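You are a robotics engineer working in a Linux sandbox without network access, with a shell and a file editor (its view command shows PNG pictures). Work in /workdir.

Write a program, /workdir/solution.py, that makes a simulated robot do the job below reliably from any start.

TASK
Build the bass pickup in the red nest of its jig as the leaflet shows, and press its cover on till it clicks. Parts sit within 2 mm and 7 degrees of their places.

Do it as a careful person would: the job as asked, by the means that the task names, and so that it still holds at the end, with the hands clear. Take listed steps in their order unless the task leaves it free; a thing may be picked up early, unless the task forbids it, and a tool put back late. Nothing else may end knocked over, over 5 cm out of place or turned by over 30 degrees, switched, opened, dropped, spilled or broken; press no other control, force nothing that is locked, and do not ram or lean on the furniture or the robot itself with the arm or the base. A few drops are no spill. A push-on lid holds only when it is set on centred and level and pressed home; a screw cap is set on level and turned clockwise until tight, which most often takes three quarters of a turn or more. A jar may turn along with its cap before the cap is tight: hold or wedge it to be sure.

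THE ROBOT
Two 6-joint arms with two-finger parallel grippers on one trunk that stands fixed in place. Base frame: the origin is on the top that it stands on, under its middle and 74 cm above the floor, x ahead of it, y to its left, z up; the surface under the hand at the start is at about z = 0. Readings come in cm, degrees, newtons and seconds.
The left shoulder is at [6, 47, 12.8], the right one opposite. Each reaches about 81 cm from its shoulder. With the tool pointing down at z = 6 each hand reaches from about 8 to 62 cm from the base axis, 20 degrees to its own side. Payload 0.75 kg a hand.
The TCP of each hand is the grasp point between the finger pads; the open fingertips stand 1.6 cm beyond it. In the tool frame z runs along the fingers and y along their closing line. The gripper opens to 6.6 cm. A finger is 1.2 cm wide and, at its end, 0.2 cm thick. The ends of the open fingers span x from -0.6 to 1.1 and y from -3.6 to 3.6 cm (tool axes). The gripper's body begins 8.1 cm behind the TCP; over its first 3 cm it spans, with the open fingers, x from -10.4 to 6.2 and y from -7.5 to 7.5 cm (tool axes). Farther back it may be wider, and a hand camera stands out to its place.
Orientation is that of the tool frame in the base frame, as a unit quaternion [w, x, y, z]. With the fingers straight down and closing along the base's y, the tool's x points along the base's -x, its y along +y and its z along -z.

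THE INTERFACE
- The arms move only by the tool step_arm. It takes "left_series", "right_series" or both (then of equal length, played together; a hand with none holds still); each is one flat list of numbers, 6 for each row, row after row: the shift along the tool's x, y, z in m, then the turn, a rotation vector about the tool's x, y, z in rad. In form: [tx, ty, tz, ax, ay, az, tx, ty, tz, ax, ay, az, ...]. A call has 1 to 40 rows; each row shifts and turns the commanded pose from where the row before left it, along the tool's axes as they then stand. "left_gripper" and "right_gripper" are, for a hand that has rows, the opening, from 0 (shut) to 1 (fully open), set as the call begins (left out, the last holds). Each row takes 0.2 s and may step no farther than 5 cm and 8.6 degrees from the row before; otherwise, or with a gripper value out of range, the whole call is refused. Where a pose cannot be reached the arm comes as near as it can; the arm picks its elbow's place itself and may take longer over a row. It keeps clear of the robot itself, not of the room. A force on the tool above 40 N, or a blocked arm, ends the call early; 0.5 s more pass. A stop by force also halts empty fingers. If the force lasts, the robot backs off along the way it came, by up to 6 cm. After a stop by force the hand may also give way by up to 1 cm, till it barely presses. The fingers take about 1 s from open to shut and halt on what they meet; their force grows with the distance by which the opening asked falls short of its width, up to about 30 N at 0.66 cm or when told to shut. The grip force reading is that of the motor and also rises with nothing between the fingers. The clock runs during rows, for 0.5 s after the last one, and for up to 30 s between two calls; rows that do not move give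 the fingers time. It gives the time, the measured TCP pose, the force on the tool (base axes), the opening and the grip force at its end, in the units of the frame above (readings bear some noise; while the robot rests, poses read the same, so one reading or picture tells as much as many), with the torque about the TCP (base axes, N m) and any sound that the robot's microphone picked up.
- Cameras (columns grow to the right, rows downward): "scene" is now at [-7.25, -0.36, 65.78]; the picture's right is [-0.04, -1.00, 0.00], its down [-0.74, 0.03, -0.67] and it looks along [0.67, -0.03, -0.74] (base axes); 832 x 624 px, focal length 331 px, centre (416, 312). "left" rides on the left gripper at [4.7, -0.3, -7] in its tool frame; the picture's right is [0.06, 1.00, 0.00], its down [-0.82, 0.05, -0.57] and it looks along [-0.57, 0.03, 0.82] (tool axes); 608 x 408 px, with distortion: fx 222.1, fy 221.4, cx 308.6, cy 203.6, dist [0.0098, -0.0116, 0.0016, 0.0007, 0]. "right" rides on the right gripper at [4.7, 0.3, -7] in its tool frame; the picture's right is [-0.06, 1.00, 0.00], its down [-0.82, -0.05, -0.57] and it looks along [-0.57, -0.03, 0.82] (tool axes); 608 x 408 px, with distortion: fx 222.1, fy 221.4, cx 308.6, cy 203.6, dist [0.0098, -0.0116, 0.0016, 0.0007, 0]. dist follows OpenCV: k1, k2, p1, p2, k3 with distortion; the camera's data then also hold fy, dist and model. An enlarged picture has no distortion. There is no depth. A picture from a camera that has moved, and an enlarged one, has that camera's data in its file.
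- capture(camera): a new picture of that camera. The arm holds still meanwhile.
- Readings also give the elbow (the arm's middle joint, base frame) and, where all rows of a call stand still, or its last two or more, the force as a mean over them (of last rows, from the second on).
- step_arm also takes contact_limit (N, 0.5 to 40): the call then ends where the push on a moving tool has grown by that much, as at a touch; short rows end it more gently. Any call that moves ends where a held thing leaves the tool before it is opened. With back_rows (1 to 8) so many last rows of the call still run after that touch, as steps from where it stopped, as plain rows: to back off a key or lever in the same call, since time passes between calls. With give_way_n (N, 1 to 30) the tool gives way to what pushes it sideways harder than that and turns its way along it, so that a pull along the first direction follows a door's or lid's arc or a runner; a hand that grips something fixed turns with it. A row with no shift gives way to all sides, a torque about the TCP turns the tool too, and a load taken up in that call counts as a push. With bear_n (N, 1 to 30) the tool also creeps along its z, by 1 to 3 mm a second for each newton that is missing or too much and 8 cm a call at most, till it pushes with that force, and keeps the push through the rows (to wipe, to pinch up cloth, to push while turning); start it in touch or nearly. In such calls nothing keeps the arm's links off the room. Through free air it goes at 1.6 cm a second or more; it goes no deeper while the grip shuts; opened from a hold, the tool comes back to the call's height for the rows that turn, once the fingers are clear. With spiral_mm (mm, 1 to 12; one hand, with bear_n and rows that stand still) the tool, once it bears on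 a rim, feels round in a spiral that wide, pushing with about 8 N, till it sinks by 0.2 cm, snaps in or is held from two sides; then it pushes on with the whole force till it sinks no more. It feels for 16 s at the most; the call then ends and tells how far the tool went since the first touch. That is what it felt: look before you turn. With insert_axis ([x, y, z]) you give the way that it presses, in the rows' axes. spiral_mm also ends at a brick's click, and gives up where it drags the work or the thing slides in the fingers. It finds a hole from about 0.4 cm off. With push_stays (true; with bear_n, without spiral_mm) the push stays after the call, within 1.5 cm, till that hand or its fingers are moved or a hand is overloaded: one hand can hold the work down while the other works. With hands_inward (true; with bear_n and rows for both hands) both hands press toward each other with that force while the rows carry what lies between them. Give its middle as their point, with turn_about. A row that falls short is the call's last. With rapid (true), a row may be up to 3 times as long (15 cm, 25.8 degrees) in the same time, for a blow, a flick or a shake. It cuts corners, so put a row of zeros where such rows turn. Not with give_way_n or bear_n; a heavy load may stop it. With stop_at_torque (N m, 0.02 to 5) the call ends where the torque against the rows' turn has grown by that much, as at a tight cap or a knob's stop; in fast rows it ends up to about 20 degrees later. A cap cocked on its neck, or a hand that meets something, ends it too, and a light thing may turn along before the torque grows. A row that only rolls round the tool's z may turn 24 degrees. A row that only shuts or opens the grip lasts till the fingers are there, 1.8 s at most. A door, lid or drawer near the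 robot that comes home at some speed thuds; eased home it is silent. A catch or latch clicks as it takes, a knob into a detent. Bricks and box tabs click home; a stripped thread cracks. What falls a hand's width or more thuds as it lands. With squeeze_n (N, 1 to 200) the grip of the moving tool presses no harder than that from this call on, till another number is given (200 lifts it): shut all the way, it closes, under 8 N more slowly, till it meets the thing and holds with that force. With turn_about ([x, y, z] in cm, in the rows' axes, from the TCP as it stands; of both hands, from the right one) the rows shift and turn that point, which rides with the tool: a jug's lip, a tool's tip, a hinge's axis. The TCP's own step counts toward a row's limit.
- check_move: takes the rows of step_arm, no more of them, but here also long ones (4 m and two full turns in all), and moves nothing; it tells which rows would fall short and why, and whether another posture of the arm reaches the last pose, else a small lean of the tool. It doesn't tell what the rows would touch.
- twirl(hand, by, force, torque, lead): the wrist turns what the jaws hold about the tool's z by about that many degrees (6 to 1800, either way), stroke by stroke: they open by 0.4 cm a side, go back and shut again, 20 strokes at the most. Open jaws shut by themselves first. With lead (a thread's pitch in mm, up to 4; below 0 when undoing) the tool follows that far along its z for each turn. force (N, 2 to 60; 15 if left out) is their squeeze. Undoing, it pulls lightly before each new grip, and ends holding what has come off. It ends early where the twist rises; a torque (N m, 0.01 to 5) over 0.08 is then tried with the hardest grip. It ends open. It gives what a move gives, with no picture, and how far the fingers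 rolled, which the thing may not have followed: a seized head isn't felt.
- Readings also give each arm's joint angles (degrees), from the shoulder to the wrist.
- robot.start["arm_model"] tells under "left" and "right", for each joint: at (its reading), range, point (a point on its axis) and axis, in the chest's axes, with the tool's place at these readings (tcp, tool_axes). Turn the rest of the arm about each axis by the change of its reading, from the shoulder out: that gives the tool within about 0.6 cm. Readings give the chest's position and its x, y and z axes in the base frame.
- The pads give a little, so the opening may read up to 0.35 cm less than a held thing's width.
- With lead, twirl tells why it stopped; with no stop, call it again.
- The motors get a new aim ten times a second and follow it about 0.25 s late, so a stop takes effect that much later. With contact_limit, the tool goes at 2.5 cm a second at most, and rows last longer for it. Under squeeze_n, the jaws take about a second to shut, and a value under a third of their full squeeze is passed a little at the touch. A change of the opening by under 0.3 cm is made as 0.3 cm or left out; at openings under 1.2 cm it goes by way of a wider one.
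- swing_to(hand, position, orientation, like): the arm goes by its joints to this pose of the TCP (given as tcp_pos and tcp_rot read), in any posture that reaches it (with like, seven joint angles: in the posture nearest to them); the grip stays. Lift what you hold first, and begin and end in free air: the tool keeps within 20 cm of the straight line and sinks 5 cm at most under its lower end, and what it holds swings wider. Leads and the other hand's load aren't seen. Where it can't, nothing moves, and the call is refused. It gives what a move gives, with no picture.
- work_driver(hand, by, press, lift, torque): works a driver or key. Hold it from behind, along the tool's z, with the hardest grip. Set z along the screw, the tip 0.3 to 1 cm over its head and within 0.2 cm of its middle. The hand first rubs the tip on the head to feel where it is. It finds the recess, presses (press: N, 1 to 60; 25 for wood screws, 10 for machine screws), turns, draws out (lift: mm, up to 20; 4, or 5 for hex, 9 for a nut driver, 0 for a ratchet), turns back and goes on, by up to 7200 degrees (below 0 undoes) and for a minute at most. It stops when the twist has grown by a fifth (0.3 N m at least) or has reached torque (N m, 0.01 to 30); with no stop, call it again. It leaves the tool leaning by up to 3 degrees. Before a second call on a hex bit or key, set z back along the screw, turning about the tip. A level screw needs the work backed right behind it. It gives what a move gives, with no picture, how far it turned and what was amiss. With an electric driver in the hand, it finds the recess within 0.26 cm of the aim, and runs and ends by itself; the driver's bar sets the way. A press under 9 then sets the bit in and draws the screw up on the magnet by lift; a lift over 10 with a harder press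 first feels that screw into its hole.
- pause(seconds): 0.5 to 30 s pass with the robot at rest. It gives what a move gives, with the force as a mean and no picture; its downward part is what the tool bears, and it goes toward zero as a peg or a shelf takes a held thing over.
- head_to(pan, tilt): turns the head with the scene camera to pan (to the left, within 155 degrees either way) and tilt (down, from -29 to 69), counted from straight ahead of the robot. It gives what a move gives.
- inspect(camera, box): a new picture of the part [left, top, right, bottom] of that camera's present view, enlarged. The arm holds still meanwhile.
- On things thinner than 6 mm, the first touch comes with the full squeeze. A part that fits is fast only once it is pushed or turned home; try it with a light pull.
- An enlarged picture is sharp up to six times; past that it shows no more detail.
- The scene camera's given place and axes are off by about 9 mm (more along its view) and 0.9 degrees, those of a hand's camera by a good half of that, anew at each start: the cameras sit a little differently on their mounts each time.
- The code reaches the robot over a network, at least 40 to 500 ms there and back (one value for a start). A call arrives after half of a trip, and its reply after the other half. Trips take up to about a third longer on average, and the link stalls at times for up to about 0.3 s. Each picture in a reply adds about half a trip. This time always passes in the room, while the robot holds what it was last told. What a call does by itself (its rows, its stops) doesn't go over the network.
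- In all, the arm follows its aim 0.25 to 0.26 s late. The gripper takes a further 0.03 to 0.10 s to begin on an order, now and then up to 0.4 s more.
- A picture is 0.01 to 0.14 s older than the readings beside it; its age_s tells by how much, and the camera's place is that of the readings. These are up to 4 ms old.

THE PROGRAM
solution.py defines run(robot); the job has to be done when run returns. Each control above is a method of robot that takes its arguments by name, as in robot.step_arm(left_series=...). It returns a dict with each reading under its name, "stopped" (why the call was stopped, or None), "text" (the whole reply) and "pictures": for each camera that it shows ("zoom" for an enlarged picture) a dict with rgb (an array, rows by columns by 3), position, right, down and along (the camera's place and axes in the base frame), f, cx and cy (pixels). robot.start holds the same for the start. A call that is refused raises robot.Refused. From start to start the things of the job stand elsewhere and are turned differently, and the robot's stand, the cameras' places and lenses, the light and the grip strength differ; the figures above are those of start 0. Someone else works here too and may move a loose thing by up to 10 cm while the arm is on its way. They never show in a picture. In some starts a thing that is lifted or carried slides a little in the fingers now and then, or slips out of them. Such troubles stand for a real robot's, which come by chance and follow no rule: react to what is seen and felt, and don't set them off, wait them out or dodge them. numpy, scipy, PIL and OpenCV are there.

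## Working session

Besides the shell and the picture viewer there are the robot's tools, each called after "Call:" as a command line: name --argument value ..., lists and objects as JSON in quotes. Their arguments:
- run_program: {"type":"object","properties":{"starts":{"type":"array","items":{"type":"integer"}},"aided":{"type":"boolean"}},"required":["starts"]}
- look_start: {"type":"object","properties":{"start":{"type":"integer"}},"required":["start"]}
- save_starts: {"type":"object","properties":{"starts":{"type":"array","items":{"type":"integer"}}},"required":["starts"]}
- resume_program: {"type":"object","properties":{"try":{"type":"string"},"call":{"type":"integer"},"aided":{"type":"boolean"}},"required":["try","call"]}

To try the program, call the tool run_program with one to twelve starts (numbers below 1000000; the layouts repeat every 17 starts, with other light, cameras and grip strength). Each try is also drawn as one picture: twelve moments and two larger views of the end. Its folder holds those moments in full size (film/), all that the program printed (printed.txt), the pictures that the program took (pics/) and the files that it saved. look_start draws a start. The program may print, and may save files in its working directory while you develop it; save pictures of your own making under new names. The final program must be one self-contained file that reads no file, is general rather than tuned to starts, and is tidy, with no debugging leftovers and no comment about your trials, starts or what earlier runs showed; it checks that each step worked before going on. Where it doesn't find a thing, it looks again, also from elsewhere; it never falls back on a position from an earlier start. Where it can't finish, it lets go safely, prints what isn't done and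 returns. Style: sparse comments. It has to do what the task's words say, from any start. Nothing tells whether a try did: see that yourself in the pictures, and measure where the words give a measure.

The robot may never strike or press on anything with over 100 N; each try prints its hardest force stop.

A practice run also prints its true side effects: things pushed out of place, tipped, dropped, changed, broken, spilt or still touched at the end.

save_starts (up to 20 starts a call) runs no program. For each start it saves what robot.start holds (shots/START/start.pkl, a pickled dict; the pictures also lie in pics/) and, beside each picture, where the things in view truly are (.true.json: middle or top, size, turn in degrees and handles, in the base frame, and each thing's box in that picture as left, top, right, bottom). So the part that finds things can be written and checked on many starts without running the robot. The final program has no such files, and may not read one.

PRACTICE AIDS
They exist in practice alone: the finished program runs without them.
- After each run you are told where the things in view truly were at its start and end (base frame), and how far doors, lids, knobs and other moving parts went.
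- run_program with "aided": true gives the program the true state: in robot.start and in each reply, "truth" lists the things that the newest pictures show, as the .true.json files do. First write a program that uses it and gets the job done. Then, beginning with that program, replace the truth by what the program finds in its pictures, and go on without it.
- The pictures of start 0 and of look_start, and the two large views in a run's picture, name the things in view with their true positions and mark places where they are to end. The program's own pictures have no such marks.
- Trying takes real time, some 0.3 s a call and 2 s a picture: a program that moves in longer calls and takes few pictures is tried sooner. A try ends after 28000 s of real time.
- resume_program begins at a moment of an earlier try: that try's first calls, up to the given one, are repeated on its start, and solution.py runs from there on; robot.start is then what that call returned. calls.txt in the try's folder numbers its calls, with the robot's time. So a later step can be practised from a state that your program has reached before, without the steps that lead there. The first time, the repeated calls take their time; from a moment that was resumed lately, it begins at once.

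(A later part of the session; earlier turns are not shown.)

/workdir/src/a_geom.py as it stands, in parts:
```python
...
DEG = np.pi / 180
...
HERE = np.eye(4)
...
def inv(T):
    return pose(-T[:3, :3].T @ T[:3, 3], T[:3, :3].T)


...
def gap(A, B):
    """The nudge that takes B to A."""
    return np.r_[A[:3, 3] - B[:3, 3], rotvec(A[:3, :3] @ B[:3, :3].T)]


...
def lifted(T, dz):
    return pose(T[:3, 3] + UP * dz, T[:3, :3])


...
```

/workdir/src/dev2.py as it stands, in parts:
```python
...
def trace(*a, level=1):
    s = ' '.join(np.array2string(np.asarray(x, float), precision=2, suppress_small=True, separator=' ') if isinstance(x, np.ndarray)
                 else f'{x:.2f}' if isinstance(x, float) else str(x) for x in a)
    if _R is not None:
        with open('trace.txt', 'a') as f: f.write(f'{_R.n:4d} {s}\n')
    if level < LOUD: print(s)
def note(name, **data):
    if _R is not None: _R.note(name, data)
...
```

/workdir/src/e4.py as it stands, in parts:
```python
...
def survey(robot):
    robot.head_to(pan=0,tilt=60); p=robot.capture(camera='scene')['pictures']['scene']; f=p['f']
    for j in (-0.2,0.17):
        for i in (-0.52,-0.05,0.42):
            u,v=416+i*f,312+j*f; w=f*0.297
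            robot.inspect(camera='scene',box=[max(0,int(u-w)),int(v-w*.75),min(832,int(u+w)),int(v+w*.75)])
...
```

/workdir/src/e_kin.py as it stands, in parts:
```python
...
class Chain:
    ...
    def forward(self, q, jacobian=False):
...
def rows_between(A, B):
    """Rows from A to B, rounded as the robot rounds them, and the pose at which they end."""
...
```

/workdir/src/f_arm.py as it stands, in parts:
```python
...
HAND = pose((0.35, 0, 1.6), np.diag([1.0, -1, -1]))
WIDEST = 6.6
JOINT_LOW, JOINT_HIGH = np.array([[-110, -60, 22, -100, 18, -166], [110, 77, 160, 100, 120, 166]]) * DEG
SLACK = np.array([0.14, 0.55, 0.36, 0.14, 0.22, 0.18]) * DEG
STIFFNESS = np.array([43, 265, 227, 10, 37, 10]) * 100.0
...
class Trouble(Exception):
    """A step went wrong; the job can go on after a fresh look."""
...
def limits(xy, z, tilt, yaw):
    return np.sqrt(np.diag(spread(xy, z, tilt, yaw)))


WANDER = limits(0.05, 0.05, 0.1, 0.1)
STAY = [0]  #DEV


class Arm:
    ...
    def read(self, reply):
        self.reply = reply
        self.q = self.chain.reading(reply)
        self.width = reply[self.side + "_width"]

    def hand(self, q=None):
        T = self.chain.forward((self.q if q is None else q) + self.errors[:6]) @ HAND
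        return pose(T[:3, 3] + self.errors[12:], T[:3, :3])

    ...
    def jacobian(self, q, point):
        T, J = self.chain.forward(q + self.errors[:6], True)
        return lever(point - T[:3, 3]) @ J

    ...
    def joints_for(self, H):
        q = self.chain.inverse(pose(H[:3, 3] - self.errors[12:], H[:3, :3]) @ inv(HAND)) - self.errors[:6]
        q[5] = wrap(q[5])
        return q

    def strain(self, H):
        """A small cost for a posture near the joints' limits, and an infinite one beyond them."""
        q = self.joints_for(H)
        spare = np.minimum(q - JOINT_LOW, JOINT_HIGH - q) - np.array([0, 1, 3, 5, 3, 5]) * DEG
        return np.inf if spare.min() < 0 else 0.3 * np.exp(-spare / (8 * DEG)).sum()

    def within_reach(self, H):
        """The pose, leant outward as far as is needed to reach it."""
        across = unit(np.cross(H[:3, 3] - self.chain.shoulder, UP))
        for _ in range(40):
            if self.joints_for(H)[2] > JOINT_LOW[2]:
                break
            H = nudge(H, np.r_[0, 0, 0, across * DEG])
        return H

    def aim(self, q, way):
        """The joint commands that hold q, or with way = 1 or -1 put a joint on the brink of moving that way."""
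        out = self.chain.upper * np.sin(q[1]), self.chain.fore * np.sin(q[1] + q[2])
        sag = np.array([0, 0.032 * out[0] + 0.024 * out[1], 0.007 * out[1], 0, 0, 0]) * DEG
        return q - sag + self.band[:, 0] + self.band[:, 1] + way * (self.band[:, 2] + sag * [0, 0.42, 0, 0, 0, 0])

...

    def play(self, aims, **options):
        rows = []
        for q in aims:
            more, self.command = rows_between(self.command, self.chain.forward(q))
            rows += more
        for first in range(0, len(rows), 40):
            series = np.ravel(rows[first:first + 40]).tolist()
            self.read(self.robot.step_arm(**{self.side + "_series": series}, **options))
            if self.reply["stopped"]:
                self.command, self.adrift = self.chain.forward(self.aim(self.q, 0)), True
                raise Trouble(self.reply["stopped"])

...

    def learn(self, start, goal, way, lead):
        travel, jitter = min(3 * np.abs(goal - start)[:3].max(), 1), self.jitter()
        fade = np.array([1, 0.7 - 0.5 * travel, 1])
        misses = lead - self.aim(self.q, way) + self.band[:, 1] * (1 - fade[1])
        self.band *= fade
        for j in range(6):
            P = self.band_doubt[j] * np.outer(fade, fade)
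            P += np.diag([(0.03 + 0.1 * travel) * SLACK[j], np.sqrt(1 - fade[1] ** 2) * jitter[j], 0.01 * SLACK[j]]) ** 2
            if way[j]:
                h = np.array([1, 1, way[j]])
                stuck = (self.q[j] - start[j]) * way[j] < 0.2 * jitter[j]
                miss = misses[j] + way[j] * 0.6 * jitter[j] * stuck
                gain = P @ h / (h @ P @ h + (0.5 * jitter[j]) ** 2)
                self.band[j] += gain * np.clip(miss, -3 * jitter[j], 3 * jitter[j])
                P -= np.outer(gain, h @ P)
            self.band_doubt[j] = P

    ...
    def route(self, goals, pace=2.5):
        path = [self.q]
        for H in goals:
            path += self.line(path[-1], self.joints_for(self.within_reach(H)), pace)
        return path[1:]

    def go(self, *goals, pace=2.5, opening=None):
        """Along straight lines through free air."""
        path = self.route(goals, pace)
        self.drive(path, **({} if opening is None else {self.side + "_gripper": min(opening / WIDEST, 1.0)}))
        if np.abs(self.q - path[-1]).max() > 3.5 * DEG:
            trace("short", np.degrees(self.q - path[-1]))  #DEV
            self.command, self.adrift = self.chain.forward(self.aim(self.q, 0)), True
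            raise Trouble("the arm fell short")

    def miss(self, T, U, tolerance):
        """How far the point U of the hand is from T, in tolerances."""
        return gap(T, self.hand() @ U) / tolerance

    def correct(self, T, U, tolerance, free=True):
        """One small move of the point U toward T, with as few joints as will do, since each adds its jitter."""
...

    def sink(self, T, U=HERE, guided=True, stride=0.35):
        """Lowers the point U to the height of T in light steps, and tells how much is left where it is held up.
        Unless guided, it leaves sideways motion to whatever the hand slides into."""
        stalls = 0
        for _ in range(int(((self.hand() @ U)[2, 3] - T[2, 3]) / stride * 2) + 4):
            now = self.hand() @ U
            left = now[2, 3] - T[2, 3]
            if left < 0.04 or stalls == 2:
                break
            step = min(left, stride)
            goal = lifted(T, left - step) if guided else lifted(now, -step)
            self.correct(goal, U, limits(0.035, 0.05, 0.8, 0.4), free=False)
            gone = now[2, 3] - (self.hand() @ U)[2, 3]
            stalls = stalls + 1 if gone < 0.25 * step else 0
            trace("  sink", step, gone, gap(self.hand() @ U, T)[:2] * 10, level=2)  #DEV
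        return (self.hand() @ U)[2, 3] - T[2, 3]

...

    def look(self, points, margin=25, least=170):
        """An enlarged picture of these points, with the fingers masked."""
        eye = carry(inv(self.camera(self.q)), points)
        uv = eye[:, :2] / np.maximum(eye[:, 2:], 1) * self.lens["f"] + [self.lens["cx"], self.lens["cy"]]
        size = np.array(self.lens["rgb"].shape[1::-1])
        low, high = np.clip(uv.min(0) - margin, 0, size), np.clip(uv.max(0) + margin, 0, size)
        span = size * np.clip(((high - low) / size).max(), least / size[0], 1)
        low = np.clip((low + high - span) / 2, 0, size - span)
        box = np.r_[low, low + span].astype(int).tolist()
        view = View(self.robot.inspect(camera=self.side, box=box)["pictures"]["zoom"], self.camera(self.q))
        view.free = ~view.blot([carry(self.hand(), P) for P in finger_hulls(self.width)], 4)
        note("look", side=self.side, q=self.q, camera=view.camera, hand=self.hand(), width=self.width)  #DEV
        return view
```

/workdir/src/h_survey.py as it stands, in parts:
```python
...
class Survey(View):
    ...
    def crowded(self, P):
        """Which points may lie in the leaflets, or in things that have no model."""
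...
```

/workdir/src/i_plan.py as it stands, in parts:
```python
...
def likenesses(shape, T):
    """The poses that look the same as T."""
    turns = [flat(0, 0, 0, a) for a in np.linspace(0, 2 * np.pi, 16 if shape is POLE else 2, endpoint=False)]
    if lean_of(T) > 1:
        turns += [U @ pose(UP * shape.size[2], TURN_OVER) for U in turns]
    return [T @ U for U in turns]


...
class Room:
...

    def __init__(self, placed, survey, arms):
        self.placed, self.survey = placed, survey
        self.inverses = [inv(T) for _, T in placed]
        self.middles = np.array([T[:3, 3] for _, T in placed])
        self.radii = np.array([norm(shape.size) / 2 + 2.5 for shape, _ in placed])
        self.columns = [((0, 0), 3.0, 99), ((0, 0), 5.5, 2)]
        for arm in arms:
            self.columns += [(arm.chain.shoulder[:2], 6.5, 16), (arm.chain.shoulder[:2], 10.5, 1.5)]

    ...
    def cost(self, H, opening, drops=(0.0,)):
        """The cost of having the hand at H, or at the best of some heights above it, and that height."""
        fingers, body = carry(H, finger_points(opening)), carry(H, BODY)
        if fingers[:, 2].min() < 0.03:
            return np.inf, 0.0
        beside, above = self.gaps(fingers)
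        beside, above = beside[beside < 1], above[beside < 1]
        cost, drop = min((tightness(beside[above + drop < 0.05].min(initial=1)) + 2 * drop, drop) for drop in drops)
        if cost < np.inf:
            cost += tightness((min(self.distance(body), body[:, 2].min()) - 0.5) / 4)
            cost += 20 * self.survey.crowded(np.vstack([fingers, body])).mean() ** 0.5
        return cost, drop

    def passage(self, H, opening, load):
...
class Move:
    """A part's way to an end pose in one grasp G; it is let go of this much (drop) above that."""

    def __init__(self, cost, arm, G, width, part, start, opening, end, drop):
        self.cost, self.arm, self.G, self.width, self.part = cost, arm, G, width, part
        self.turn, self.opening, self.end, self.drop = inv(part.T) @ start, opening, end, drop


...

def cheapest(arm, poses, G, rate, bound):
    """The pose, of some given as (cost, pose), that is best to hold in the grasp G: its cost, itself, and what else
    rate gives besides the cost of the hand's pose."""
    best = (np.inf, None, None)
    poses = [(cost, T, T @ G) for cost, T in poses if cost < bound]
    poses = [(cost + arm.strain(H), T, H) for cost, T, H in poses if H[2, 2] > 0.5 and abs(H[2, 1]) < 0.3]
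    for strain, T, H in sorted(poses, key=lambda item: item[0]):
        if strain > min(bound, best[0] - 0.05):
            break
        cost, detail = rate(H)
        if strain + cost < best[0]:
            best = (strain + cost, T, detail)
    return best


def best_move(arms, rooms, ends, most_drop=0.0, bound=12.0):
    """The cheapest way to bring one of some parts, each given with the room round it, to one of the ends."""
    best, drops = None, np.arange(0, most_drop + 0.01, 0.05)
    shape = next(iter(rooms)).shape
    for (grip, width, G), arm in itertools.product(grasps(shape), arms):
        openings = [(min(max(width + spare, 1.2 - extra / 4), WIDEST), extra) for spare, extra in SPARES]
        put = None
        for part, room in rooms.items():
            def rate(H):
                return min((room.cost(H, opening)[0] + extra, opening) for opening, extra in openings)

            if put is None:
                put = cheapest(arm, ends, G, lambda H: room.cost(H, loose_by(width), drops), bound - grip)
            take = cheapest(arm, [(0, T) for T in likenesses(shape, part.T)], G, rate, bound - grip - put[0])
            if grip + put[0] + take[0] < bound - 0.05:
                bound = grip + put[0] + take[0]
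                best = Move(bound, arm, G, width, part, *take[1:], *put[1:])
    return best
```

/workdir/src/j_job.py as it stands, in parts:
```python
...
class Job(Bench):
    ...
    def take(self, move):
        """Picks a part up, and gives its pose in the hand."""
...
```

View /workdir/start0/pics/000_scene.png

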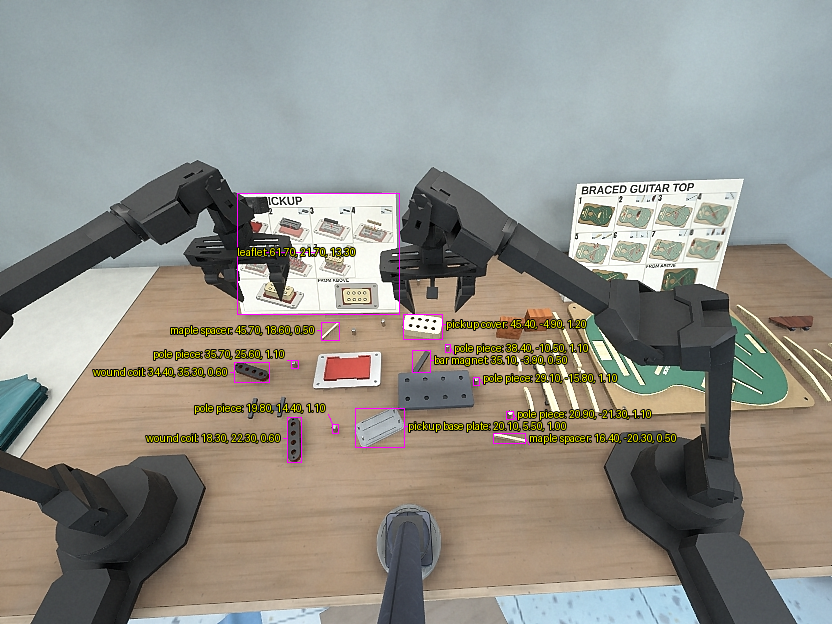

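```bash
cd /workdir && ls runs && cat runs/009_start0/trace.txt | cut -c1-170 | head -150; cat ld.py vf.py geo.py pl.py
```

```text
002_start0
003_start0
004_start1
004_start16
004_start17
004_start2
004_start5
005_start0
006_start12
006_start6
006_start7
007_start10
007_start4
007_start8
008_start0
009_start0
010_start0
011_start0
012_start0
013_start0
014_start0
014_start17
   5 fingers left 0.96 [-0.93 -0.02 -0.14  0.54  0.17 -0.12]
   7 fingers left 0.95 [-0.91 -0.02 -0.12  0.42  0.1   0.07]
  11 fingers right 0.97 [-0.12 -0.   -0.5  -0.17 -0.9   0.53]
  13 fingers right 0.95 [-0.11 -0.   -0.48  0.03 -0.97  0.32]
  22  sight jig 0.90 463 1.87 [ -6.92 -13.43  -1.35   0.03  -0.88   0.47]
  24  sight jig 0.91 528 3.03 [ 1.75  0.56 -0.09  0.11  0.11 -0.05]
  26  sight jig 0.89 573 1.46 [ 0.54 -0.39  0.47 -0.19  0.21  0.11]
  28  sight jig 0.94 508 3.60 [-0.56 -0.98  0.12 -0.21  0.19  0.  ]
  30  sight jig 0.96 449 0.89 [-0.11  0.1   0.6  -0.07 -0.04  0.01]
  32  sight jig 0.92 534 0.28 [ 0.15  0.03 -0.18 -0.08 -0.11 -0.01]
  32 errors left [ 0.39 -0.1  -0.01 -0.24  0.27  0.66  0.02 -0.    0.01  0.02 -0.3  -0.01
  0.01  0.01  0.04]
  35  sight jig 0.71 516 3.55 [-16.8    5.41   5.78   2.74   3.28   0.61]
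  37  sight jig 0.83 396 6.47 [-0.45  0.47 -1.59  0.38  0.64 -0.  ]
  39  sight jig 0.73 575 1.88 [ 0.94  0.3   0.15  0.22  0.36 -0.24]
  41  sight jig 0.81 396 2.98 [-0.41  0.91  0.31  0.2   0.07  0.12]
  43  sight jig 0.82 518 1.55 [ 0.13 -0.26 -0.75 -0.05 -0.07 -0.01]
  45  sight jig 0.80 501 1.22 [-0.45 -0.34 -0.16  0.02 -0.    0.02]
  45 errors right [ 1.42  0.27 -0.14 -4.62  1.09  1.8   0.    0.    0.    0.08 -0.12 -0.02
  0.    0.06 -0.02]
  46 found rack 1 of 1 [27.1  -6.89  0.29  0.89]
  46 found base plate 1 of 1 [19.61  5.16  0.2   0.88]
  46 found cover 1 of 1 [45.02 -5.26  0.16  0.89]
  46 found coil 2 of 2 [17.82 22.08  0.09  0.94] [34.1  35.12 -0.03  0.94]
  46 found rest 1 of 1 [24.9  29.24 -0.01  0.63]
  46 found magnet 1 of 1 [34.74 -4.3  -0.05  0.92]
  46 found spacer 2 of 2 [ 15.95 -20.79  -0.04   0.89] [45.43 18.33 -0.08  0.82]
  46 found pole piece 8 of 8 [44.31 12.19  0.01  0.74] [46.78  4.8   0.01  0.71] [19.35 14.11  0.    0.72] [61.75 -5.03  0.01  0.68] [35.28 25.36  0.01  0.68] [ 20.47 -21
  46 MOVE base plate left 0.01 [19.71  5.18  0.01] G [0.   0.   0.27 0.   0.   0.  ] 5.80 0.00
  46  travel 0.63 3 21.82
  48  sight base plate 0.89 531 4.70 [-0.55  1.89  0.85 -0.3   0.19 -0.13]
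  50  sight base plate 0.86 514 2.10 [-0.29  0.48  0.69  0.02  0.13  0.05]
  50   trim 0 [ 0.47  0.14  0.35  0.04 -0.14 -0.14]
  51   sink 0.70 0.59 [-0.07 -0.43]
  52   sink 0.70 0.76 [-0.09 -0.21]
  53   sink 0.70 0.66 [ 0.25 -0.45]
  54   sink 0.13 0.15 [ 0.25 -0.  ]
  58   trim 3 [-0.48  0.32 -0.24 -1.23 -0.4   0.01]
  58  at grasp -0.02 [ 0.48 -0.32  0.24  1.23  0.4  -0.01]
  59  gripped 4.73 12.60 [ 0.46 -0.65  0.73  1.13  0.47 -0.01]
  60  travel 0.63 3 6.30
  62  in hand 0.84 458 0.43 [-0.17 -0.1  -0.   -0.05 -0.27  0.  ]
  62  sight jig 0.89 224 0.42 [ 0.04 -0.23  0.23 -0.12 -0.01  0.02]
  64  in hand 0.86 459 0.02 [-0.    0.01 -0.01  0.02  0.08  0.02]
  64  sight jig 0.91 263 0.16 [ 0.1   0.06  0.16  0.02 -0.06  0.02]
  66   trim 2 [ 0.05  0.04 -0.52  0.12 -0.31  0.01]
  67   sink 0.35 0.25 [ 0.35 -0.38]
  68   sink 0.35 0.11 [ 0.46 -0.38]
  69   sink 0.27 0.01 [ 0.46 -0.38]
  70   sink 0.26 0.00 [ 0.46 -0.38]
  70  sunk base plate 0.26 [ 0.46 -0.38  2.62  0.05  0.31 -0.  ]
  72  in hand 0.85 457 2.91 [-0.13 -0.01  0.08 -0.04  1.66 -0.01]
  72  sight jig 0.90 252 0.43 [ 0.05  0.12  0.36 -0.06 -0.03  0.  ]
  75   trim 3 [-0.1  -0.25  0.11 -0.09 -0.1   0.  ]
  76   sink 0.35 0.32 [ 0.38 -0.13]
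  77   sink 0.25 0.14 [ 0.38 -0.43]
  78   sink 0.11 0.00 [ 0.38 -0.43]
  79   sink 0.11 0.00 [ 0.38 -0.53]
  79  sunk base plate 0.11 [ 0.38 -0.53  1.08  0.17  0.18  0.  ]
  82  sight jig 0.89 434 0.18 [-0.11 -0.01 -0.04 -0.1   0.03 -0.04]
  82  measure base plate 0.87 534 0.59 [-0.31 -0.42  1.12  0.05 -0.04 -0.03]
  82 MOVE magnet left 0.69 [34.73 -4.28 -0.  ] G [-1.    0.    0.42  0.    0.    0.  ] 2.19 0.00
  82  travel 0.63 3 6.30
  84  sight magnet 0.80 140 4.46 [-0.77  0.3  -1.4   0.32  0.26 -0.07]
  86  sight magnet 0.85 149 2.33 [-0.36  0.27 -0.4   0.6   0.4  -0.01]
  90   trim 4 [ 0.29 -0.08  2.02  0.5   0.07 -0.09]
  91   sink 0.70 0.60 [-0.43  1.15]
  92   sink 0.22 -0.08 [0.19 0.34]
  93   sink 0.30 0.05 [0.06 0.65]
  95   trim 2 [-0.06 -0.29 -0.16 -0.34 -0.41  0.28]
  95  at grasp 0.25 [ 0.06  0.29  0.16  0.34  0.41 -0.28]
  96  gripped 1.13 13.40 [ 0.18 -0.12  2.37  0.31  0.3  -0.39]
  97  travel 0.63 3 6.30
  99  in hand 0.93 98 1.18 [ 0.26  0.03 -0.19 -0.01 -0.02  0.22]
  99  sight jig 0.91 226 0.45 [ 0.04 -0.13  0.31 -0.14 -0.01  0.02]
  99  measure base plate 0.78 312 0.05 [-0.38 -0.43  1.11  0.05 -0.03 -0.03]
 101  in hand 0.95 98 0.04 [ 0.05 -0.01  0.04 -0.01 -0.06  0.02]
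 101  sight jig 0.91 226 0.56 [ 0.02 -0.05  0.42 -0.11  0.    0.01]
 101  measure base plate 0.78 319 0.18 [-0.38 -0.42  1.07  0.06 -0.02 -0.04]
 108   trim 7 [-0.12 -0.22  0.29 -0.19  0.03  0.06]
 109   sink 0.35 0.29 [-0.9  1.4]
 110   sink 0.20 0.20 [-0.49  1.29]
 110  sunk magnet 0.00 [-0.49  1.29  0.02  0.68  0.29  0.02]
 113  sight jig 0.93 266 0.34 [-0.02 -0.07  0.07 -0.21  0.05 -0.02]
 113  measure magnet 0.83 136 4.63 [-0.7   1.07 -3.33 -0.55  0.68 -0.13]
 113 MOVE spacer left 0.67 [45.51 18.2  -0.  ] G [2.   0.   0.42 0.   0.   0.  ] 1.50 0.00
 113  travel 0.63 3 6.30
 115  sight spacer 0.92 141 0.76 [-0.23 -0.05  0.51 -0.1  -0.27  0.02]
 117  sight spacer 0.84 142 1.80 [-0.22  0.28  0.75  0.1   0.15  0.11]
 119   trim 2 [ 0.43 -0.15 -0.4  -0.03 -0.05 -0.07]
 120   sink 0.70 0.61 [ 1.02 -0.64]
 121   sink 0.45 0.47 [-0.45 -0.28]
 123   trim 2 [ 0.46  0.09  0.16 -0.31 -0.56 -0.19]
 123  at grasp -0.02 [-0.46 -0.09 -0.16  0.31  0.56  0.19]
 124  gripped 0.43 15.80 [-0.95  0.31 -0.76  0.31  0.56  0.19]
 125  travel 0.63 3 6.30
 127  in hand 0.87 62 3.19 [-0.83 -0.    0.17 -0.05  0.05  0.28]
 127  sight jig 0.91 200 0.46 [-0.27 -0.18 -0.02  0.05  0.04  0.03]
 127  measure base plate 0.75 289 12.26 [ 0.88  0.15  1.03  0.06  0.01 -0.12]
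 129  in hand 0.91 62 0.21 [ 0.06  0.    0.07  0.07 -0.   -0.09]
 129  sight jig 0.84 210 0.73 [-0.06 -0.07  0.4   0.13 -0.14 -0.03]
 129  measure base plate 0.76 265 0.16 [ 0.97  0.16  1.01  0.05  0.03 -0.18]
 137   trim 7 [ 0.24 -0.19  1.17 -0.37 -0.3   0.08]
 138   sink 0.35 0.13 [-0.27 -0.44]
 139   sink 0.28 0.12 [ 0.03 -0.64]
 140   sink 0.16 0.03 [ 0.16 -0.67]
 141   sink 0.13 0.02 [ 0.03 -0.8 ]
 141  sunk spacer 0.11 [ 0.03 -0.8   1.1   0.13  0.38 -0.08]
 143  in hand 0.93 62 0.18 [ 0.01 -0.04  0.04  0.06  0.01  0.08]
 143  sight jig 0.85 203 0.38 [ 0.21 -0.03  0.2   0.04 -0.1   0.02]
 143  measure base plate 0.72 254 1.34 [ 0.93  0.53  0.94  0.05  0.04 -0.18]
 151   trim 7 [ 0.6  -0.42  0.84 -0.22 -0.25  0.19]
 152   sink 0.35 0.26 [-0.1  -0.36]
 153   sink 0.17 0.13 [-0.33 -0.33]
 154   sink 0.04 -0.01 [ 0.03 -0.26]
 155   sink 0.05 0.11 [ 0.03 -0.41]
 155  sunk spacer -0.05 [ 0.03 -0.41 -0.52  0.47  0.33 -0.03]
 158  sight jig 0.89 336 1.24 [ 0.18 -0.4  -0.3  -0.08 -0.09 -0.06]
 158  measure spacer 0.95 135 0.55 [-0.2  -0.06 -1.24  0.16  0.54 -0.21]
 158 MOVE spacer right 2.52 [ 15.82 -20.51  -0.01] G [  0.06   0.     0.63   0.   -24.87   0.  ] 1.50 0.00
 159  travel 0.63 3 22.28
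 161  sight spacer 0.82 110 4.21 [ 2.65 -0.2   0.41 -0.35 -0.15 -0.1 ]
 163  sight spacer 0.85 121 0.40 [ 0.19 -0.01  0.25 -0.1  -0.11  0.07]
 164   trim 1 [-0.21 -0.45  0.29  0.16  0.14 -0.04]
 165   sink 0.70 0.56 [-0.15  0.76]
 166   sink 0.43 0.44 [-0.14 -0.83]
 170   trim 3 [ 0.77  0.67 -0.58  1.08 -0.65  0.12]
 170  at grasp -0.01 [-0.77 -0.67  0.58 -1.08  0.65 -0.12]
 171  gripped 0.41 15.40 [-0.77 -0.57  0.68 -1.08  0.65 -0.12]
 172  travel 0.63 3 6.30
 174  in hand 0.84 69 2.15 [-0.3   0.13 -0.34  0.02  0.38 -0.03]
 174  sight jig 0.86 256 4.87 [-0.78 -0.76 -0.35 -0.01  0.4   0.13]
 174  measure base plate 0.77 226 1.28 [ 0.49  0.45  0.95  0.05  0.05 -0.21]
 176  in hand 0.95 69 0.72 [ 0.12 -0.04 -0.22  0.06  0.17 -0.07]
 176  sight jig 0.82 281 4.21 [-0.84 -0.39  0.11  0.16  0.44  0.04]
 176  measure base plate 0.73 221 0.04 [ 0.47  0.42  0.97  0.05  0.06 -0.22]
 184   trim 7 [-0.33  0.61  0.57  0.24 -0.38  0.22]
 185   sink 0.35 0.34 [ 0.27 -0.34]
 186   sink 0.13 0.12 [ 0.69 -0.05]
 186  sunk spacer 0.00 [ 0.69 -0.05  0.03 -0.5   0.74 -0.  ]
 189  sight jig 0.91 280 5.02 [-0.19 -0.34 -1.24  0.03  0.24  0.08]
 189  measure spacer 0.95 108 0.28 [-0.03 -0.07 -0.49 -0.07  0.9   0.06]
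 189 MOVE coil left 0.03 [18.2  22.15  0.  ] G [0.  0.  0.5 0.  0.  0. ] 3.30 0.00
 190  travel 0.63 3 21.83
 192  sight coil 0.89 249 3.82 [-0.25 -1.21  0.71  0.    0.41  0.16]
 194  sight coil 0.88 254 0.65 [ 0.03 -0.21  0.37 -0.11  0.09  0.08]
 195   trim 1 [-0.06  0.25  0.01 -0.37 -0.23 -0.11]
 196   sink 0.70 0.66 [-0.31 -0.4 ]
 197   sink 0.57 0.56 [-0.08 -0.57]
 201   trim 3 [-0.27  0.4   0.13 -0.24 -0.32  0.11]
import pickle,cv2,numpy as np,glob
np.set_printoptions(precision=2,suppress=True,linewidth=200)
def load(d):
    out=[]
    with open(f'{d}/log.pkl','rb') as f:
        while True:
            try: out.append(pickle.load(f))
            except Exception: break
    return out
def pic(d,e):
    p=dict(list(e[3]['pictures'].values())[0]); p['rgb']=cv2.imread(f"{d}/{p['file']}")[:,:,::-1].copy(); p['n']=e[0]; return p
def show(name,ims,cols=2,scale=1.0):
    ims=[cv2.resize(i,None,fx=scale,fy=scale,interpolation=cv2.INTER_AREA) if scale!=1 else i for i in ims]
    h=max(i.shape[0] for i in ims); w=max(i.shape[1] for i in ims); rows=(len(ims)+cols-1)//cols
    W=np.zeros((h*rows,w*cols,3),np.uint8)
    for k,i in enumerate(ims):
        if i.ndim==2: i=np.dstack([i]*3)
        W[(k//cols)*h:(k//cols)*h+i.shape[0],(k%cols)*w:(k%cols)*w+i.shape[1]]=i
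    cv2.imwrite(f'/workdir/v/{name}.png',W[:,:,::-1])
import sys
from geo import *
SH={x.name:x for x in list(globals().values()) if isinstance(x,Shape)}
d=sys.argv[1]; want=[int(a) for a in sys.argv[2:] if a.isdigit()]; L=load(d); ims=[]; im=None
for e in L:
    if e[1]=='inspect': last=e
    if e[1]=='note' and e[0] in want:
        if e[2]=='look':
            v=View(pic(d,last),e[3]['camera']); v.free=~v.blot([carry(e[3]['hand'],P) for P in finger_hulls(e[3]['width'])],4); im=cv2.resize(v.rgb,None,fx=1.3,fy=1.3,interpolation=cv2.INTER_CUBIC); ims.append(im); cv2.putText(im,str(e[0]),(5,20),0,.7,(255,255,0),2)
        if e[2]=='fit' and 'raw' not in sys.argv:
            v.camera=e[3]['camera']; draw(v,[(SH[e[3]['shape']],HERE)],e[3]['T'],[(SH[n],U) for n,U in e[3]['others']],1.3,im,(0,255,0) if e[3]['shape']!='jig' else (0,0,255))
show('a',ims,2)
import glob as _g
exec(''.join(open(f).read() for f in sorted(_g.glob('/workdir/src/[a-z]_*.py'))))
from ld import *
def cam_of(p): 
    R=np.c_[p['right'],p['down'],p['along']]; U,_,V=np.linalg.svd(R); return pose(p['position'],U@V)
def draw(view,pieces,T,others=(),up=1.0,im=None,col=(0,255,0),r=12):
    if im is None: im=cv2.resize(view.rgb,None,fx=up,fy=up,interpolation=cv2.INTER_CUBIC)
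    P,_,_=in_sight(view,pieces,T,others)
    for u in (view.project(carry(T,P))+0.5)*up-0.5:
        cv2.circle(im,(int(round(u[0]*16)),int(round(u[1]*16))),r,col,-1,cv2.LINE_AA,4)
    return im
# offline planner test on surveyed layouts
import sys,time,pickle
from sv import *
import geo
geo.trace=lambda *a,level=1: print('   ',*[np.round(x,2) if isinstance(x,(float,np.ndarray)) else x for x in a]) if level<1 else None
geo.note=lambda *a,**k:None
class R: pass
def job_of(r):
    s=int(r.split('start')[1])%17
    rb=R(); rb.start=pickle.load(open(f'shots/{s}/start.pkl','rb')); job=Job(rb); job.rig=Rig([job.head,*job.arms])
    T,truth=tiles_of(r); job.given=cam_of(T[0]); job.survey=Survey(mosaic(T),job.given); job.find_jig(); job.find_parts(); return job
if __name__=='__main__':
  for r in [RUNS[int(k)] for k in sys.argv[1:]] or RUNS:
    job=job_of(r); print(r,job.jig.T[:3,3],len(job.things))
    for step in job.steps:
        for seat in step:
            t0=time.time()
            for k in range(3):
                parts=[p for p in job.things if p.shape is seat.shape]
                mv=job.seat_move(parts,seat) if parts else None
                kind='direct'
                if mv is None and parts: mv=job.relay_move(parts[0],seat); kind='relay'
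                if mv is None: print('  NONE',seat.shape.name,[p.T[:3,3] for p in parts]); break
                print(f'  {kind} {seat.shape.name[:6]} {mv.arm.side[0]} c={mv.cost:.1f} at',mv.part.T[:3,3].round(1),'G',(gap(mv.G,HERE)*[1,1,1,57,57,57]).round(1),f'op {mv.opening:.2f} drop {mv.drop:.2f}',mv.end[:2,3].round(0) if kind=='relay' else '',f'{time.time()-t0:.1f}s')
                job.things.remove(mv.part)
                if kind=='direct': break
                job.things.append(Thing(seat.shape,mv.end,None))
            seat.found=seat.place()
```

```bash
cd /workdir && cp -r src src_ctx4 && python3 - <<'EOF'
import re
p='src/f_arm.py'; s=open(p).read()
s=s.replace('''WANDER = limits(0.05, 0.05, 0.1, 0.1)
STAY = [0]  #DEV
''','''WANDER = limits(0.05, 0.05, 0.1, 0.1)
''')
a=s.index('    def strain(self, H):'); b=s.index('    def within_reach')
s=s[:a]+'''    def strain(self, H, bend):
        """A cost for a posture near the joints' limits, or with the elbow too straight for fine work."""
        q = self.joints_for(H)
        spare = np.minimum(q - JOINT_LOW, JOINT_HIGH - q) - np.array([0, 1, 3, 5, 3, 5]) * DEG
        if spare.min() < 0:
            return np.inf
        return 0.3 * np.exp(-spare / (8 * DEG)).sum() + max(0, (bend - q[2]) / (8 * DEG)) ** 2

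'''+s[b:]
a=s.index('    def play(self, aims'); b=s.index('    def learn(')
s=s[:a]+'''    def send(self, rows, **options):
        self.read(self.robot.step_arm(**{self.side + "_series": np.ravel(rows).tolist()}, **options))
        if self.reply["stopped"]:
            self.adrift = True
            raise Trouble(self.reply["stopped"])

    def anchor(self):
        """Makes the robot's commanded pose the one that is kept here."""
        self.command, self.adrift = self.chain.forward(self.aim(self.q, 0)), False
        x, y, z, w = Rotation.from_matrix(self.command[:3, :3]).as_quat().tolist()
        try:
            self.read(self.robot.swing_to(hand=self.side, position=self.command[:3, 3].tolist(), orientation=[w, x, y, z],
                                          like=self.reply[self.side + "_joint angles"]))
        except self.robot.Refused:
            trace("anchor refused")  #DEV
            self.adrift = True

    def play(self, aims, **options):
        if self.adrift:
            self.anchor()
        rows = []
        for q in aims:
            more, self.command = rows_between(self.command, self.chain.forward(q))
            rows += more
        for first in range(0, len(rows), 40):
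            self.send(rows[first:first + 40], **options)

    def drive(self, path, free=True, **options):
        """Runs through joint readings. A move in free air also tells where the dead bands lie."""
        aims, way, start = [], np.zeros(6), self.q
        for before, q in zip([start, *path], path):
            turn = np.where(np.abs(q - before) > 0.01 * DEG, np.sign(q - before), way)
            if ((turn != way) & (np.abs(q - before) > 0.15 * DEG)).any():
                aims.append(self.aim(before, turn))
            aims.append(self.aim(q, way := turn))
        lead = aims[-1]
        self.play(aims + [lead] * (2 + (len(path) > 1)) + [self.aim(path[-1], 0)], **options)
        note("drive", side=self.side, start=start, goal=path[-1], way=way, lead=lead, end=self.q, band=self.band.copy(), n=len(path), free=free)  #DEV
        if np.abs(self.q - path[-1]).max() > 3.5 * DEG and len(path) > 1:
            trace("short", np.degrees(self.q - path[-1]))  #DEV
            self.adrift = True
            raise Trouble("the arm fell short")
        if free:
            self.learn(start, path[-1], way, lead)

'''+s[b:]
a=s.index('    def go(self'); b=s.index('    def miss(')
s=s[:a]+'''    def fingers(self, opening):
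        return {} if opening is None else {self.side + "_gripper": min(opening / WIDEST, 1.0)}

    def go(self, *goals, pace=2.5, opening=None):
        """Along straight lines through free air."""
        self.drive(self.route(goals, pace), **self.fingers(opening))

'''+s[b:]
a=s.index('    def sink(self'); b=s.index('    def look(')
s=s[:a]+'''    def sink(self, T, U=HERE, stride=0.35):
        """Lowers the point U to T in light steps, and tells how much height is left where it is held up."""
        stalls = 0
        for _ in range(int(((self.hand() @ U)[2, 3] - T[2, 3]) / stride * 2) + 5):
            left = (self.hand() @ U)[2, 3] - T[2, 3]
            if left < 0.05 or stalls == 2:
                break
            step = min(left + 0.06 * stalls, stride)
            self.correct(lifted(T, left - step), U, limits(0.035, 0.05, 0.8, 0.4), free=False)
            gone = left + T[2, 3] - (self.hand() @ U)[2, 3]
            stalls = stalls + 1 if gone < 0.25 * step else 0
            trace("  sink", step, gone, gap(self.hand() @ U, T)[:2] * 10, level=2)  #DEV
        return (self.hand() @ U)[2, 3] - T[2, 3]

    def grip(self, opening):
        self.send(np.zeros((7, 6)), squeeze_n=SQUEEZE, **self.fingers(opening))

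    def push(self, force):
        """Presses straight down with about this many newtons and lets up again. Tells whether something clicked."""
        torque = self.jacobian(self.q, self.hand()[:3, 3])[2] * -force
        start = self.aim(self.q, np.sign(torque) * [0, 1, 1, 0, 0, 0])
        self.play([start + t * torque / STIFFNESS for t in (0, 0.2, 0.4, 0.6, 0.8, 1, 1, 1, 1)])
        trace(" pushed", force, self.hand()[:3, 3], np.array(self.reply[self.side + "_ft_force"]), {k: v for k, v in self.reply.items() if "sound" in k or "hear" in k}, "click" in self.reply["text"])  #DEV
        clicked = "click" in self.reply["text"]
        self.play([self.aim(self.q, 0)] * 2)
        return clicked

'''+s[b:]
s=s.replace('WIDEST = 6.6\n','WIDEST, SQUEEZE = 6.6, 15\n')
open(p,'w').write(s)

p='src/i_plan.py'; s=open(p).read()
s=s.replace('''    def __init__(self, placed, survey, arms):
        self.placed, self.survey = placed, survey
''','''    def __init__(self, placed, survey, arms, failures):
        self.placed, self.survey, self.failures = placed, survey, failures
''')
s=s.replace('''            cost += 20 * self.survey.crowded(np.vstack([fingers, body])).mean() ** 0.5
''','''            cost += 20 * self.survey.crowded(np.vstack([fingers, body])).mean() ** 0.5
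            cost += sum(np.abs(H - F)[:3].max(0) @ [4, 4, 4, 1.5] < 1 for F in self.failures)
''')
s=s.replace('''def cheapest(arm, poses, G, rate, bound):''','''def cheapest(arm, poses, G, bend, rate, bound):''')
s=s.replace("(cost + arm.strain(H), T, H)","(cost + arm.strain(H, bend * DEG), T, H)")
s=s.replace('''def best_move(arms, rooms, ends, most_drop=0.0, bound=12.0):
    """The cheapest way to bring one of some parts, each given with the room round it, to one of the ends."""
    best, drops = None, np.arange(0, most_drop + 0.01, 0.05)
''','''def best_move(arms, rooms, ends, seat=None, bound=30.0):
    """The cheapest way to bring one of some parts, each given with the room round it, to one of the ends."""
    best, drops, bend = None, seat.drops if seat else (0.0,), 52 if seat else 42
''')
s=s.replace("cheapest(arm, ends, G, lambda","cheapest(arm, ends, G, bend, lambda").replace("likenesses(shape, part.T)], G, rate,","likenesses(shape, part.T)], G, 38, rate,")
s=s.replace("best = Move(bound, arm, G, width, part, *take[1:], *put[1:])","best = Move(bound, arm, G, width, part, *take[1:], put[1], seat)")
s=s.replace('''    """A part's way to an end pose in one grasp G; it is let go of this much (drop) above that."""

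    def __init__(self, cost, arm, G, width, part, start, opening, end, drop):
        self.cost, self.arm, self.G, self.width, self.part = cost, arm, G, width, part
        self.turn, self.opening, self.end, self.drop = inv(part.T) @ start, opening, end, drop
''','''    """A part's way in one grasp G to an end pose, which is a seat or a spot on the table."""

    def __init__(self, cost, arm, G, width, part, start, opening, end, seat):
        self.cost, self.arm, self.G, self.width, self.part = cost, arm, G, width, part
        self.turn, self.opening, self.end, self.seat = inv(part.T) @ start, opening, end, seat
        self.shape, self.held = part.shape, None
''')
open(p,'w').write(s)
EOF
grep -n "" src/i_plan.py | sed -n 105,145p; cat sv.py; sed -n 150,400p runs/009_start0/trace.txt | grep -E "sunk|measure (coil|pole)|in hand|sight pole|MOVE" | cut -c1-110 | head -70
```

```text
105:        self.shape, self.held = part.shape, None
106:
107:
108:def loose_by(width):
109:    return min(max(width + 0.5, 1.25), WIDEST)
110:
111:
112:def cheapest(arm, poses, G, bend, rate, bound):
113:    """The pose, of some given as (cost, pose), that is best to hold in the grasp G: its cost, itself, and what else
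114:    rate gives besides the cost of the hand's pose."""
115:    best = (np.inf, None, None)
116:    poses = [(cost, T, T @ G) for cost, T in poses if cost < bound]
117:    poses = [(cost + arm.strain(H, bend * DEG), T, H) for cost, T, H in poses if H[2, 2] > 0.5 and abs(H[2, 1]) < 0.3]
118:    for strain, T, H in sorted(poses, key=lambda item: item[0]):
119:        if strain > min(bound, best[0] - 0.05):
120:            break
121:        cost, detail = rate(H)
122:        if strain + cost < best[0]:
123:            best = (strain + cost, T, detail)
124:    return best
125:
126:
127:def best_move(arms, rooms, ends, seat=None, bound=30.0):
128:    """The cheapest way to bring one of some parts, each given with the room round it, to one of the ends."""
129:    best, drops, bend = None, seat.drops if seat else (0.0,), 52 if seat else 42
130:    shape = next(iter(rooms)).shape
131:    for (grip, width, G), arm in itertools.product(grasps(shape), arms):
132:        openings = [(min(max(width + spare, 1.2 - extra / 4), WIDEST), extra) for spare, extra in SPARES]
133:        put = None
134:        for part, room in rooms.items():
135:            def rate(H):
136:                return min((room.cost(H, opening)[0] + extra, opening) for opening, extra in openings)
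137:
138:            if put is None:
139:                put = cheapest(arm, ends, G, bend, lambda H: room.cost(H, loose_by(width), drops), bound - grip)
140:            take = cheapest(arm, [(0, T) for T in likenesses(shape, part.T)], G, 38, rate, bound - grip - put[0])
141:            if grip + put[0] + take[0] < bound - 0.05:
142:                bound = grip + put[0] + take[0]
143:                best = Move(bound, arm, G, width, part, *take[1:], put[1], seat)
144:    return best
import geo,sys,time,json
from geo import *
RUNS=['004_start17','004_start1','004_start2','007_start4','004_start5','007_start8','007_start10','004_start16']
def tiles_of(r):
    d='runs/'+r; L=load(d); E=[e for e in L if e[1]=='inspect' and e[2]['camera']=='scene'][:6]
    s=int(r.split('start')[1])%17
    truth=json.load(open(sorted(glob.glob(f'shots/{s}/pics/*scene*.true.json'))[0]))['things']
    return [pic(d,e) for e in E],truth
if __name__=='__main__':
    if len(sys.argv)>1: geo.LOG=lambda *a:print('   ',*[np.round(x,2) if not isinstance(x,str) else x for x in a])
    for r in [RUNS[int(k)] for k in sys.argv[1:]] or RUNS:
        T,truth=tiles_of(r); t0=time.time(); S=Survey(mosaic(T),cam_of(T[0])); j=S.jig()
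        S.camera=flat(*j.T[:2,3],0,yaw_of(j.T))@inv(j.T)@S.camera; J=flat(*j.T[:2,3],0,yaw_of(j.T))
        S.strike(JIG,J); S.strike_big(); placed=[(JIG,J)]; out=[]
        for shape,n in ((RACK,1),(BASE,1),(COVER,1),(COIL,2),(REST,1),(MAGNET,1),(SPACER,2)):
            for f in S.parts(shape,n,placed,0.5): placed.append((shape,f.T)); out.append((shape,f))
        t1=time.time()
        for f in S.poles(10,placed,0.5): placed.append((POLE,f.T)); out.append((POLE,f))
        o=[]
        for s,f in out:
            c=[t for t in truth if s.name.split()[-1] in t['name']]
            e=min([norm(middle_of(s,f.T)[:2]-t['centre'][:2]) for t in c],default=0)
            o.append(f"{s.name[:3]} {f.score:.2f}"+(f" T{np.degrees(lean_of(f.T)):.0f}" if lean_of(f.T)>.04 else '')+(f" z{f.T[2,3]:.1f}" if f.T[2,3]>.6 else '')+(f" BAD{middle_of(s,f.T).round(0)}" if e>3 else ''))
        print(r,f'{t1-t0:.0f}+{time.time()-t1:.0f}s jig {j.score:.2f} n={len(out)}',' | '.join(o))
        im=S.rgb.copy(); im[S.paper]=im[S.paper]*0.7; im[S.marked,2]=255
        for s,U in placed: draw(S,[(s,HERE)],U,im=im,r=10)
        cv2.imwrite(f'v/sv_{r}.png',im[:,:,::-1])
 205  in hand 0.83 229 0.40 [ 0.19 -0.02 -0.1   0.03  0.23  0.1 ]
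 207  in hand 0.81 229 0.04 [ 0.03 -0.02  0.04  0.02 -0.05  0.  ]
 211  sunk coil -0.02 [-0.48  0.13 -0.16  0.55  0.62  0.01]
 214  measure coil 0.87 244 0.38 [ 0.28  0.38  0.44  0.15 -0.63 -0.02]
 214 MOVE coil left 1.52 [34.4  35.05  0.  ] G [0.   0.   0.88 0.   0.   0.  ] 3.30 0.45
 225  in hand 0.78 234 0.31 [-0.08 -0.01 -0.11  0.02  0.14  0.11]
 227  in hand 0.74 231 0.01 [-0.01  0.01 -0.02 -0.01  0.03 -0.  ]
 237  sunk coil -0.15 [-0.3   0.77  3.03  0.72  0.15 -0.03]
 240  measure coil 0.86 244 0.57 [ 0.64 -0.08 -0.31  0.24 -0.18  0.33]
 240 MOVE pole piece left 1.24 [44.53 12.19  0.  ] G [0.   0.   1.15 0.   0.   0.  ] 1.95 0.60
 242  sight pole piece 0.68 192 4.32 [-0.16 -0.7   1.3  -0.02 -0.45  0.02]
 244  sight pole piece 0.68 194 2.64 [-0.11 -0.62  0.82  0.16 -0.18  0.02]
 258  in hand 0.70 90 0.08 [ 0.01 -0.02 -0.05  0.01 -0.19 -0.  ]
 258  measure coil 0.72 225 5.48 [ 0.19  0.5   0.24  0.17 -0.52  0.14]
 260  in hand 0.74 90 0.05 [-0.04  0.   -0.03  0.05 -0.02 -0.  ]
 260  measure coil 0.77 219 5.09 [ 0.19  0.46  0.05  0.2  -0.4   0.12]
 278  sunk pole piece 0.12 [-0.46  0.27  7.18  1.1   0.5  -0.1 ]
 281  measure pole piece 0.77 123 0.93 [0.35 0.82 0.23 0.41 0.55 0.02]
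 281 MOVE pole piece left 1.32 [19.66 14.15 -0.  ] G [0.   0.   1.15 0.   0.   0.  ] 1.95 0.65
 283  sight pole piece 0.66 193 2.01 [-0.15  0.18  0.89 -0.22 -0.29 -0.01]
 285  sight pole piece 0.64 193 0.94 [ 0.12  0.1   0.58 -0.15 -0.09 -0.02]
 298  in hand 0.88 77 0.16 [ 0.09 -0.03  0.09 -0.05  0.01  0.  ]
 298  measure coil 0.81 178 1.70 [ 0.66  0.43  0.09  0.2  -0.37  0.18]
 300  in hand 0.83 75 0.06 [-0.04  0.02 -0.01 -0.06  0.05  0.  ]
 300  measure coil 0.79 174 0.08 [ 0.7   0.36  0.1   0.2  -0.35  0.15]
 315  sunk pole piece 0.07 [ 0.7   0.2   7.15  0.18  0.51 -0.01]
 318  measure pole piece 0.79 121 0.69 [ 0.45 -0.5  -0.32 -0.1  -0.91 -0.02]
 318 MOVE pole piece left 1.31 [35.6  25.34  0.  ] G [0.   0.   1.15 0.   0.   0.  ] 1.95 0.65
 320  sight pole piece 0.67 190 1.68 [-0.3   0.08  0.65  0.01 -0.57  0.04]
 322  sight pole piece 0.71 193 1.35 [-0.29  0.05  0.66 -0.18 -0.13  0.03]
 334  in hand 0.86 80 0.27 [-0.04 -0.02  0.15  0.02 -0.14 -0.  ]
 334  measure coil 0.71 169 3.89 [ 1.02 -0.33  0.11  0.21 -0.34  0.32]
 336  in hand 0.79 78 0.05 [ 0.03  0.01  0.    0.06 -0.03 -0.  ]
 336  measure coil 0.78 160 0.07 [ 1.06 -0.35  0.1   0.21 -0.35  0.4 ]
 348  sunk pole piece 0.04 [ 0.8  -0.41  6.89  0.79  0.38 -0.13]
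 351  measure pole piece 0.77 129 0.93 [-0.07 -0.94  0.3  -0.23 -0.13  0.04]
 351 MOVE pole piece left 1.74 [46.96  4.8   0.  ] G [ 0.02  0.    1.22  0.   -7.96  0.  ] 1.95 0.65
 353  sight pole piece 0.74 218 0.19 [ 0.18  0.1   0.17  0.02 -0.16  0.02]
 355  sight pole piece 0.76 191 4.51 [-0.03 -0.58  1.18 -0.27 -0.16  0.  ]
 368  in hand 0.85 84 1.01 [ 0.11  0.02  0.29 -0.02  0.19  0.  ]
 368  measure coil 0.75 152 2.91 [ 0.8  -0.89  0.09  0.22 -0.36  0.1 ]
 370  in hand 0.76 81 0.07 [ 0.03 -0.05 -0.02 -0.03  0.01  0.  ]
 370  measure coil 0.81 138 0.38 [ 0.82 -0.87  0.04  0.23 -0.38 -0.  ]
 383  sunk pole piece 0.01 [ 0.61 -0.23  6.56  0.14  0.35  0.26]
 386  measure pole piece 0.81 144 0.80 [-0.32 -0.38  1.31 -0.52  0.44  0.02]
 386 MOVE pole piece right 2.18 [ 20.63 -21.66  -0.  ] G [  0.04   0.     1.29   0.   -15.92   0.  ] 1.95 0.65
 389  sight pole piece 0.83 128 0.78 [-0.03  0.12  0.66  0.15 -0.11 -0.  ]
 391  sight pole piece 0.79 133 0.82 [-0.    0.15  0.6   0.08  0.   -0.  ]
 406  in hand 0.92 67 0.51 [-0.13 -0.1   0.02  0.13  0.02 -0.04]
 406  measure coil 0.61 189 1.00 [ 0.7  -0.3  -0.27  0.24 -0.19  0.05]
 408  in hand 0.89 66 0.10 [ 0.07  0.04 -0.01  0.04 -0.18 -0.01]
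 408  measure coil 0.74 183 0.12 [ 0.66 -0.3  -0.25  0.24 -0.21  0.03]
 416  sunk pole piece 0.09 [0.3  0.23 7.36 0.13 0.74 0.25]
 419  measure pole piece 0.62 85 2.76 [-0.   -0.94  1.97  1.62  0.96 -0.  ]
 419 MOVE pole piece right 2.44 [ 38.24 -10.79  -0.  ] G [  0.06   0.     1.36   0.   -24.87   0.  ] 1.95 0.65
 422  sight pole piece 0.68 108 2.83 [ 0.37 -0.54  0.87  0.12  0.1  -0.  ]
 424  sight pole piece 0.66 108 1.39 [ 0.1  -0.08  0.79  0.06  0.07 -0.  ]
 436  in hand 0.50 49 0.76 [ 0.25 -0.03  0.22  0.03 -0.03 -0.01]
 436  measure coil 0.77 168 2.95 [ 0.73 -0.94 -0.21  0.25 -0.19  0.2 ]
 438  in hand 0.64 47 0.10 [ 0.07 -0.02  0.08  0.02 -0.03 -0.01]
 438  measure coil 0.67 173 0.12 [ 0.68 -0.95 -0.21  0.25 -0.18  0.32]
 451  sunk pole piece 0.16 [-0.02  0.6   8.06 -0.33  0.37 -0.22]
 453  in hand 0.53 47 0.11 [ 0.08  0.01  0.09 -0.    0.09  0.  ]
 453  measure coil 0.70 173 7.31 [-0.27 -0.47 -0.18  0.24 -0.17  0.23]
 459  sunk pole piece 0.09 [ 0.21  0.8   7.37 -0.6  -0.14 -0.04]
 462  measure pole piece 0.45 108 1.10 [ 0.01 -0.37 -1.02  1.06  1.3  -0.  ]
 462 MOVE pole piece right 2.61 [ 28.86 -16.12  -0.  ] G [  0.06   0.     1.36   0.   -24.87   0.  ] 1.95 0.65
 464  sight pole piece 0.66 108 1.02 [ 0.31 -0.24  0.54  0.02 -0.03  0.  ]
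 466  sight pole piece 0.65 108 0.29 [ 0.05 -0.01  0.34  0.03 -0.12  0.  ]
 478  in hand 0.72 52 1.07 [-0.03 -0.05  0.29  0.04 -0.25 -0.02]
```

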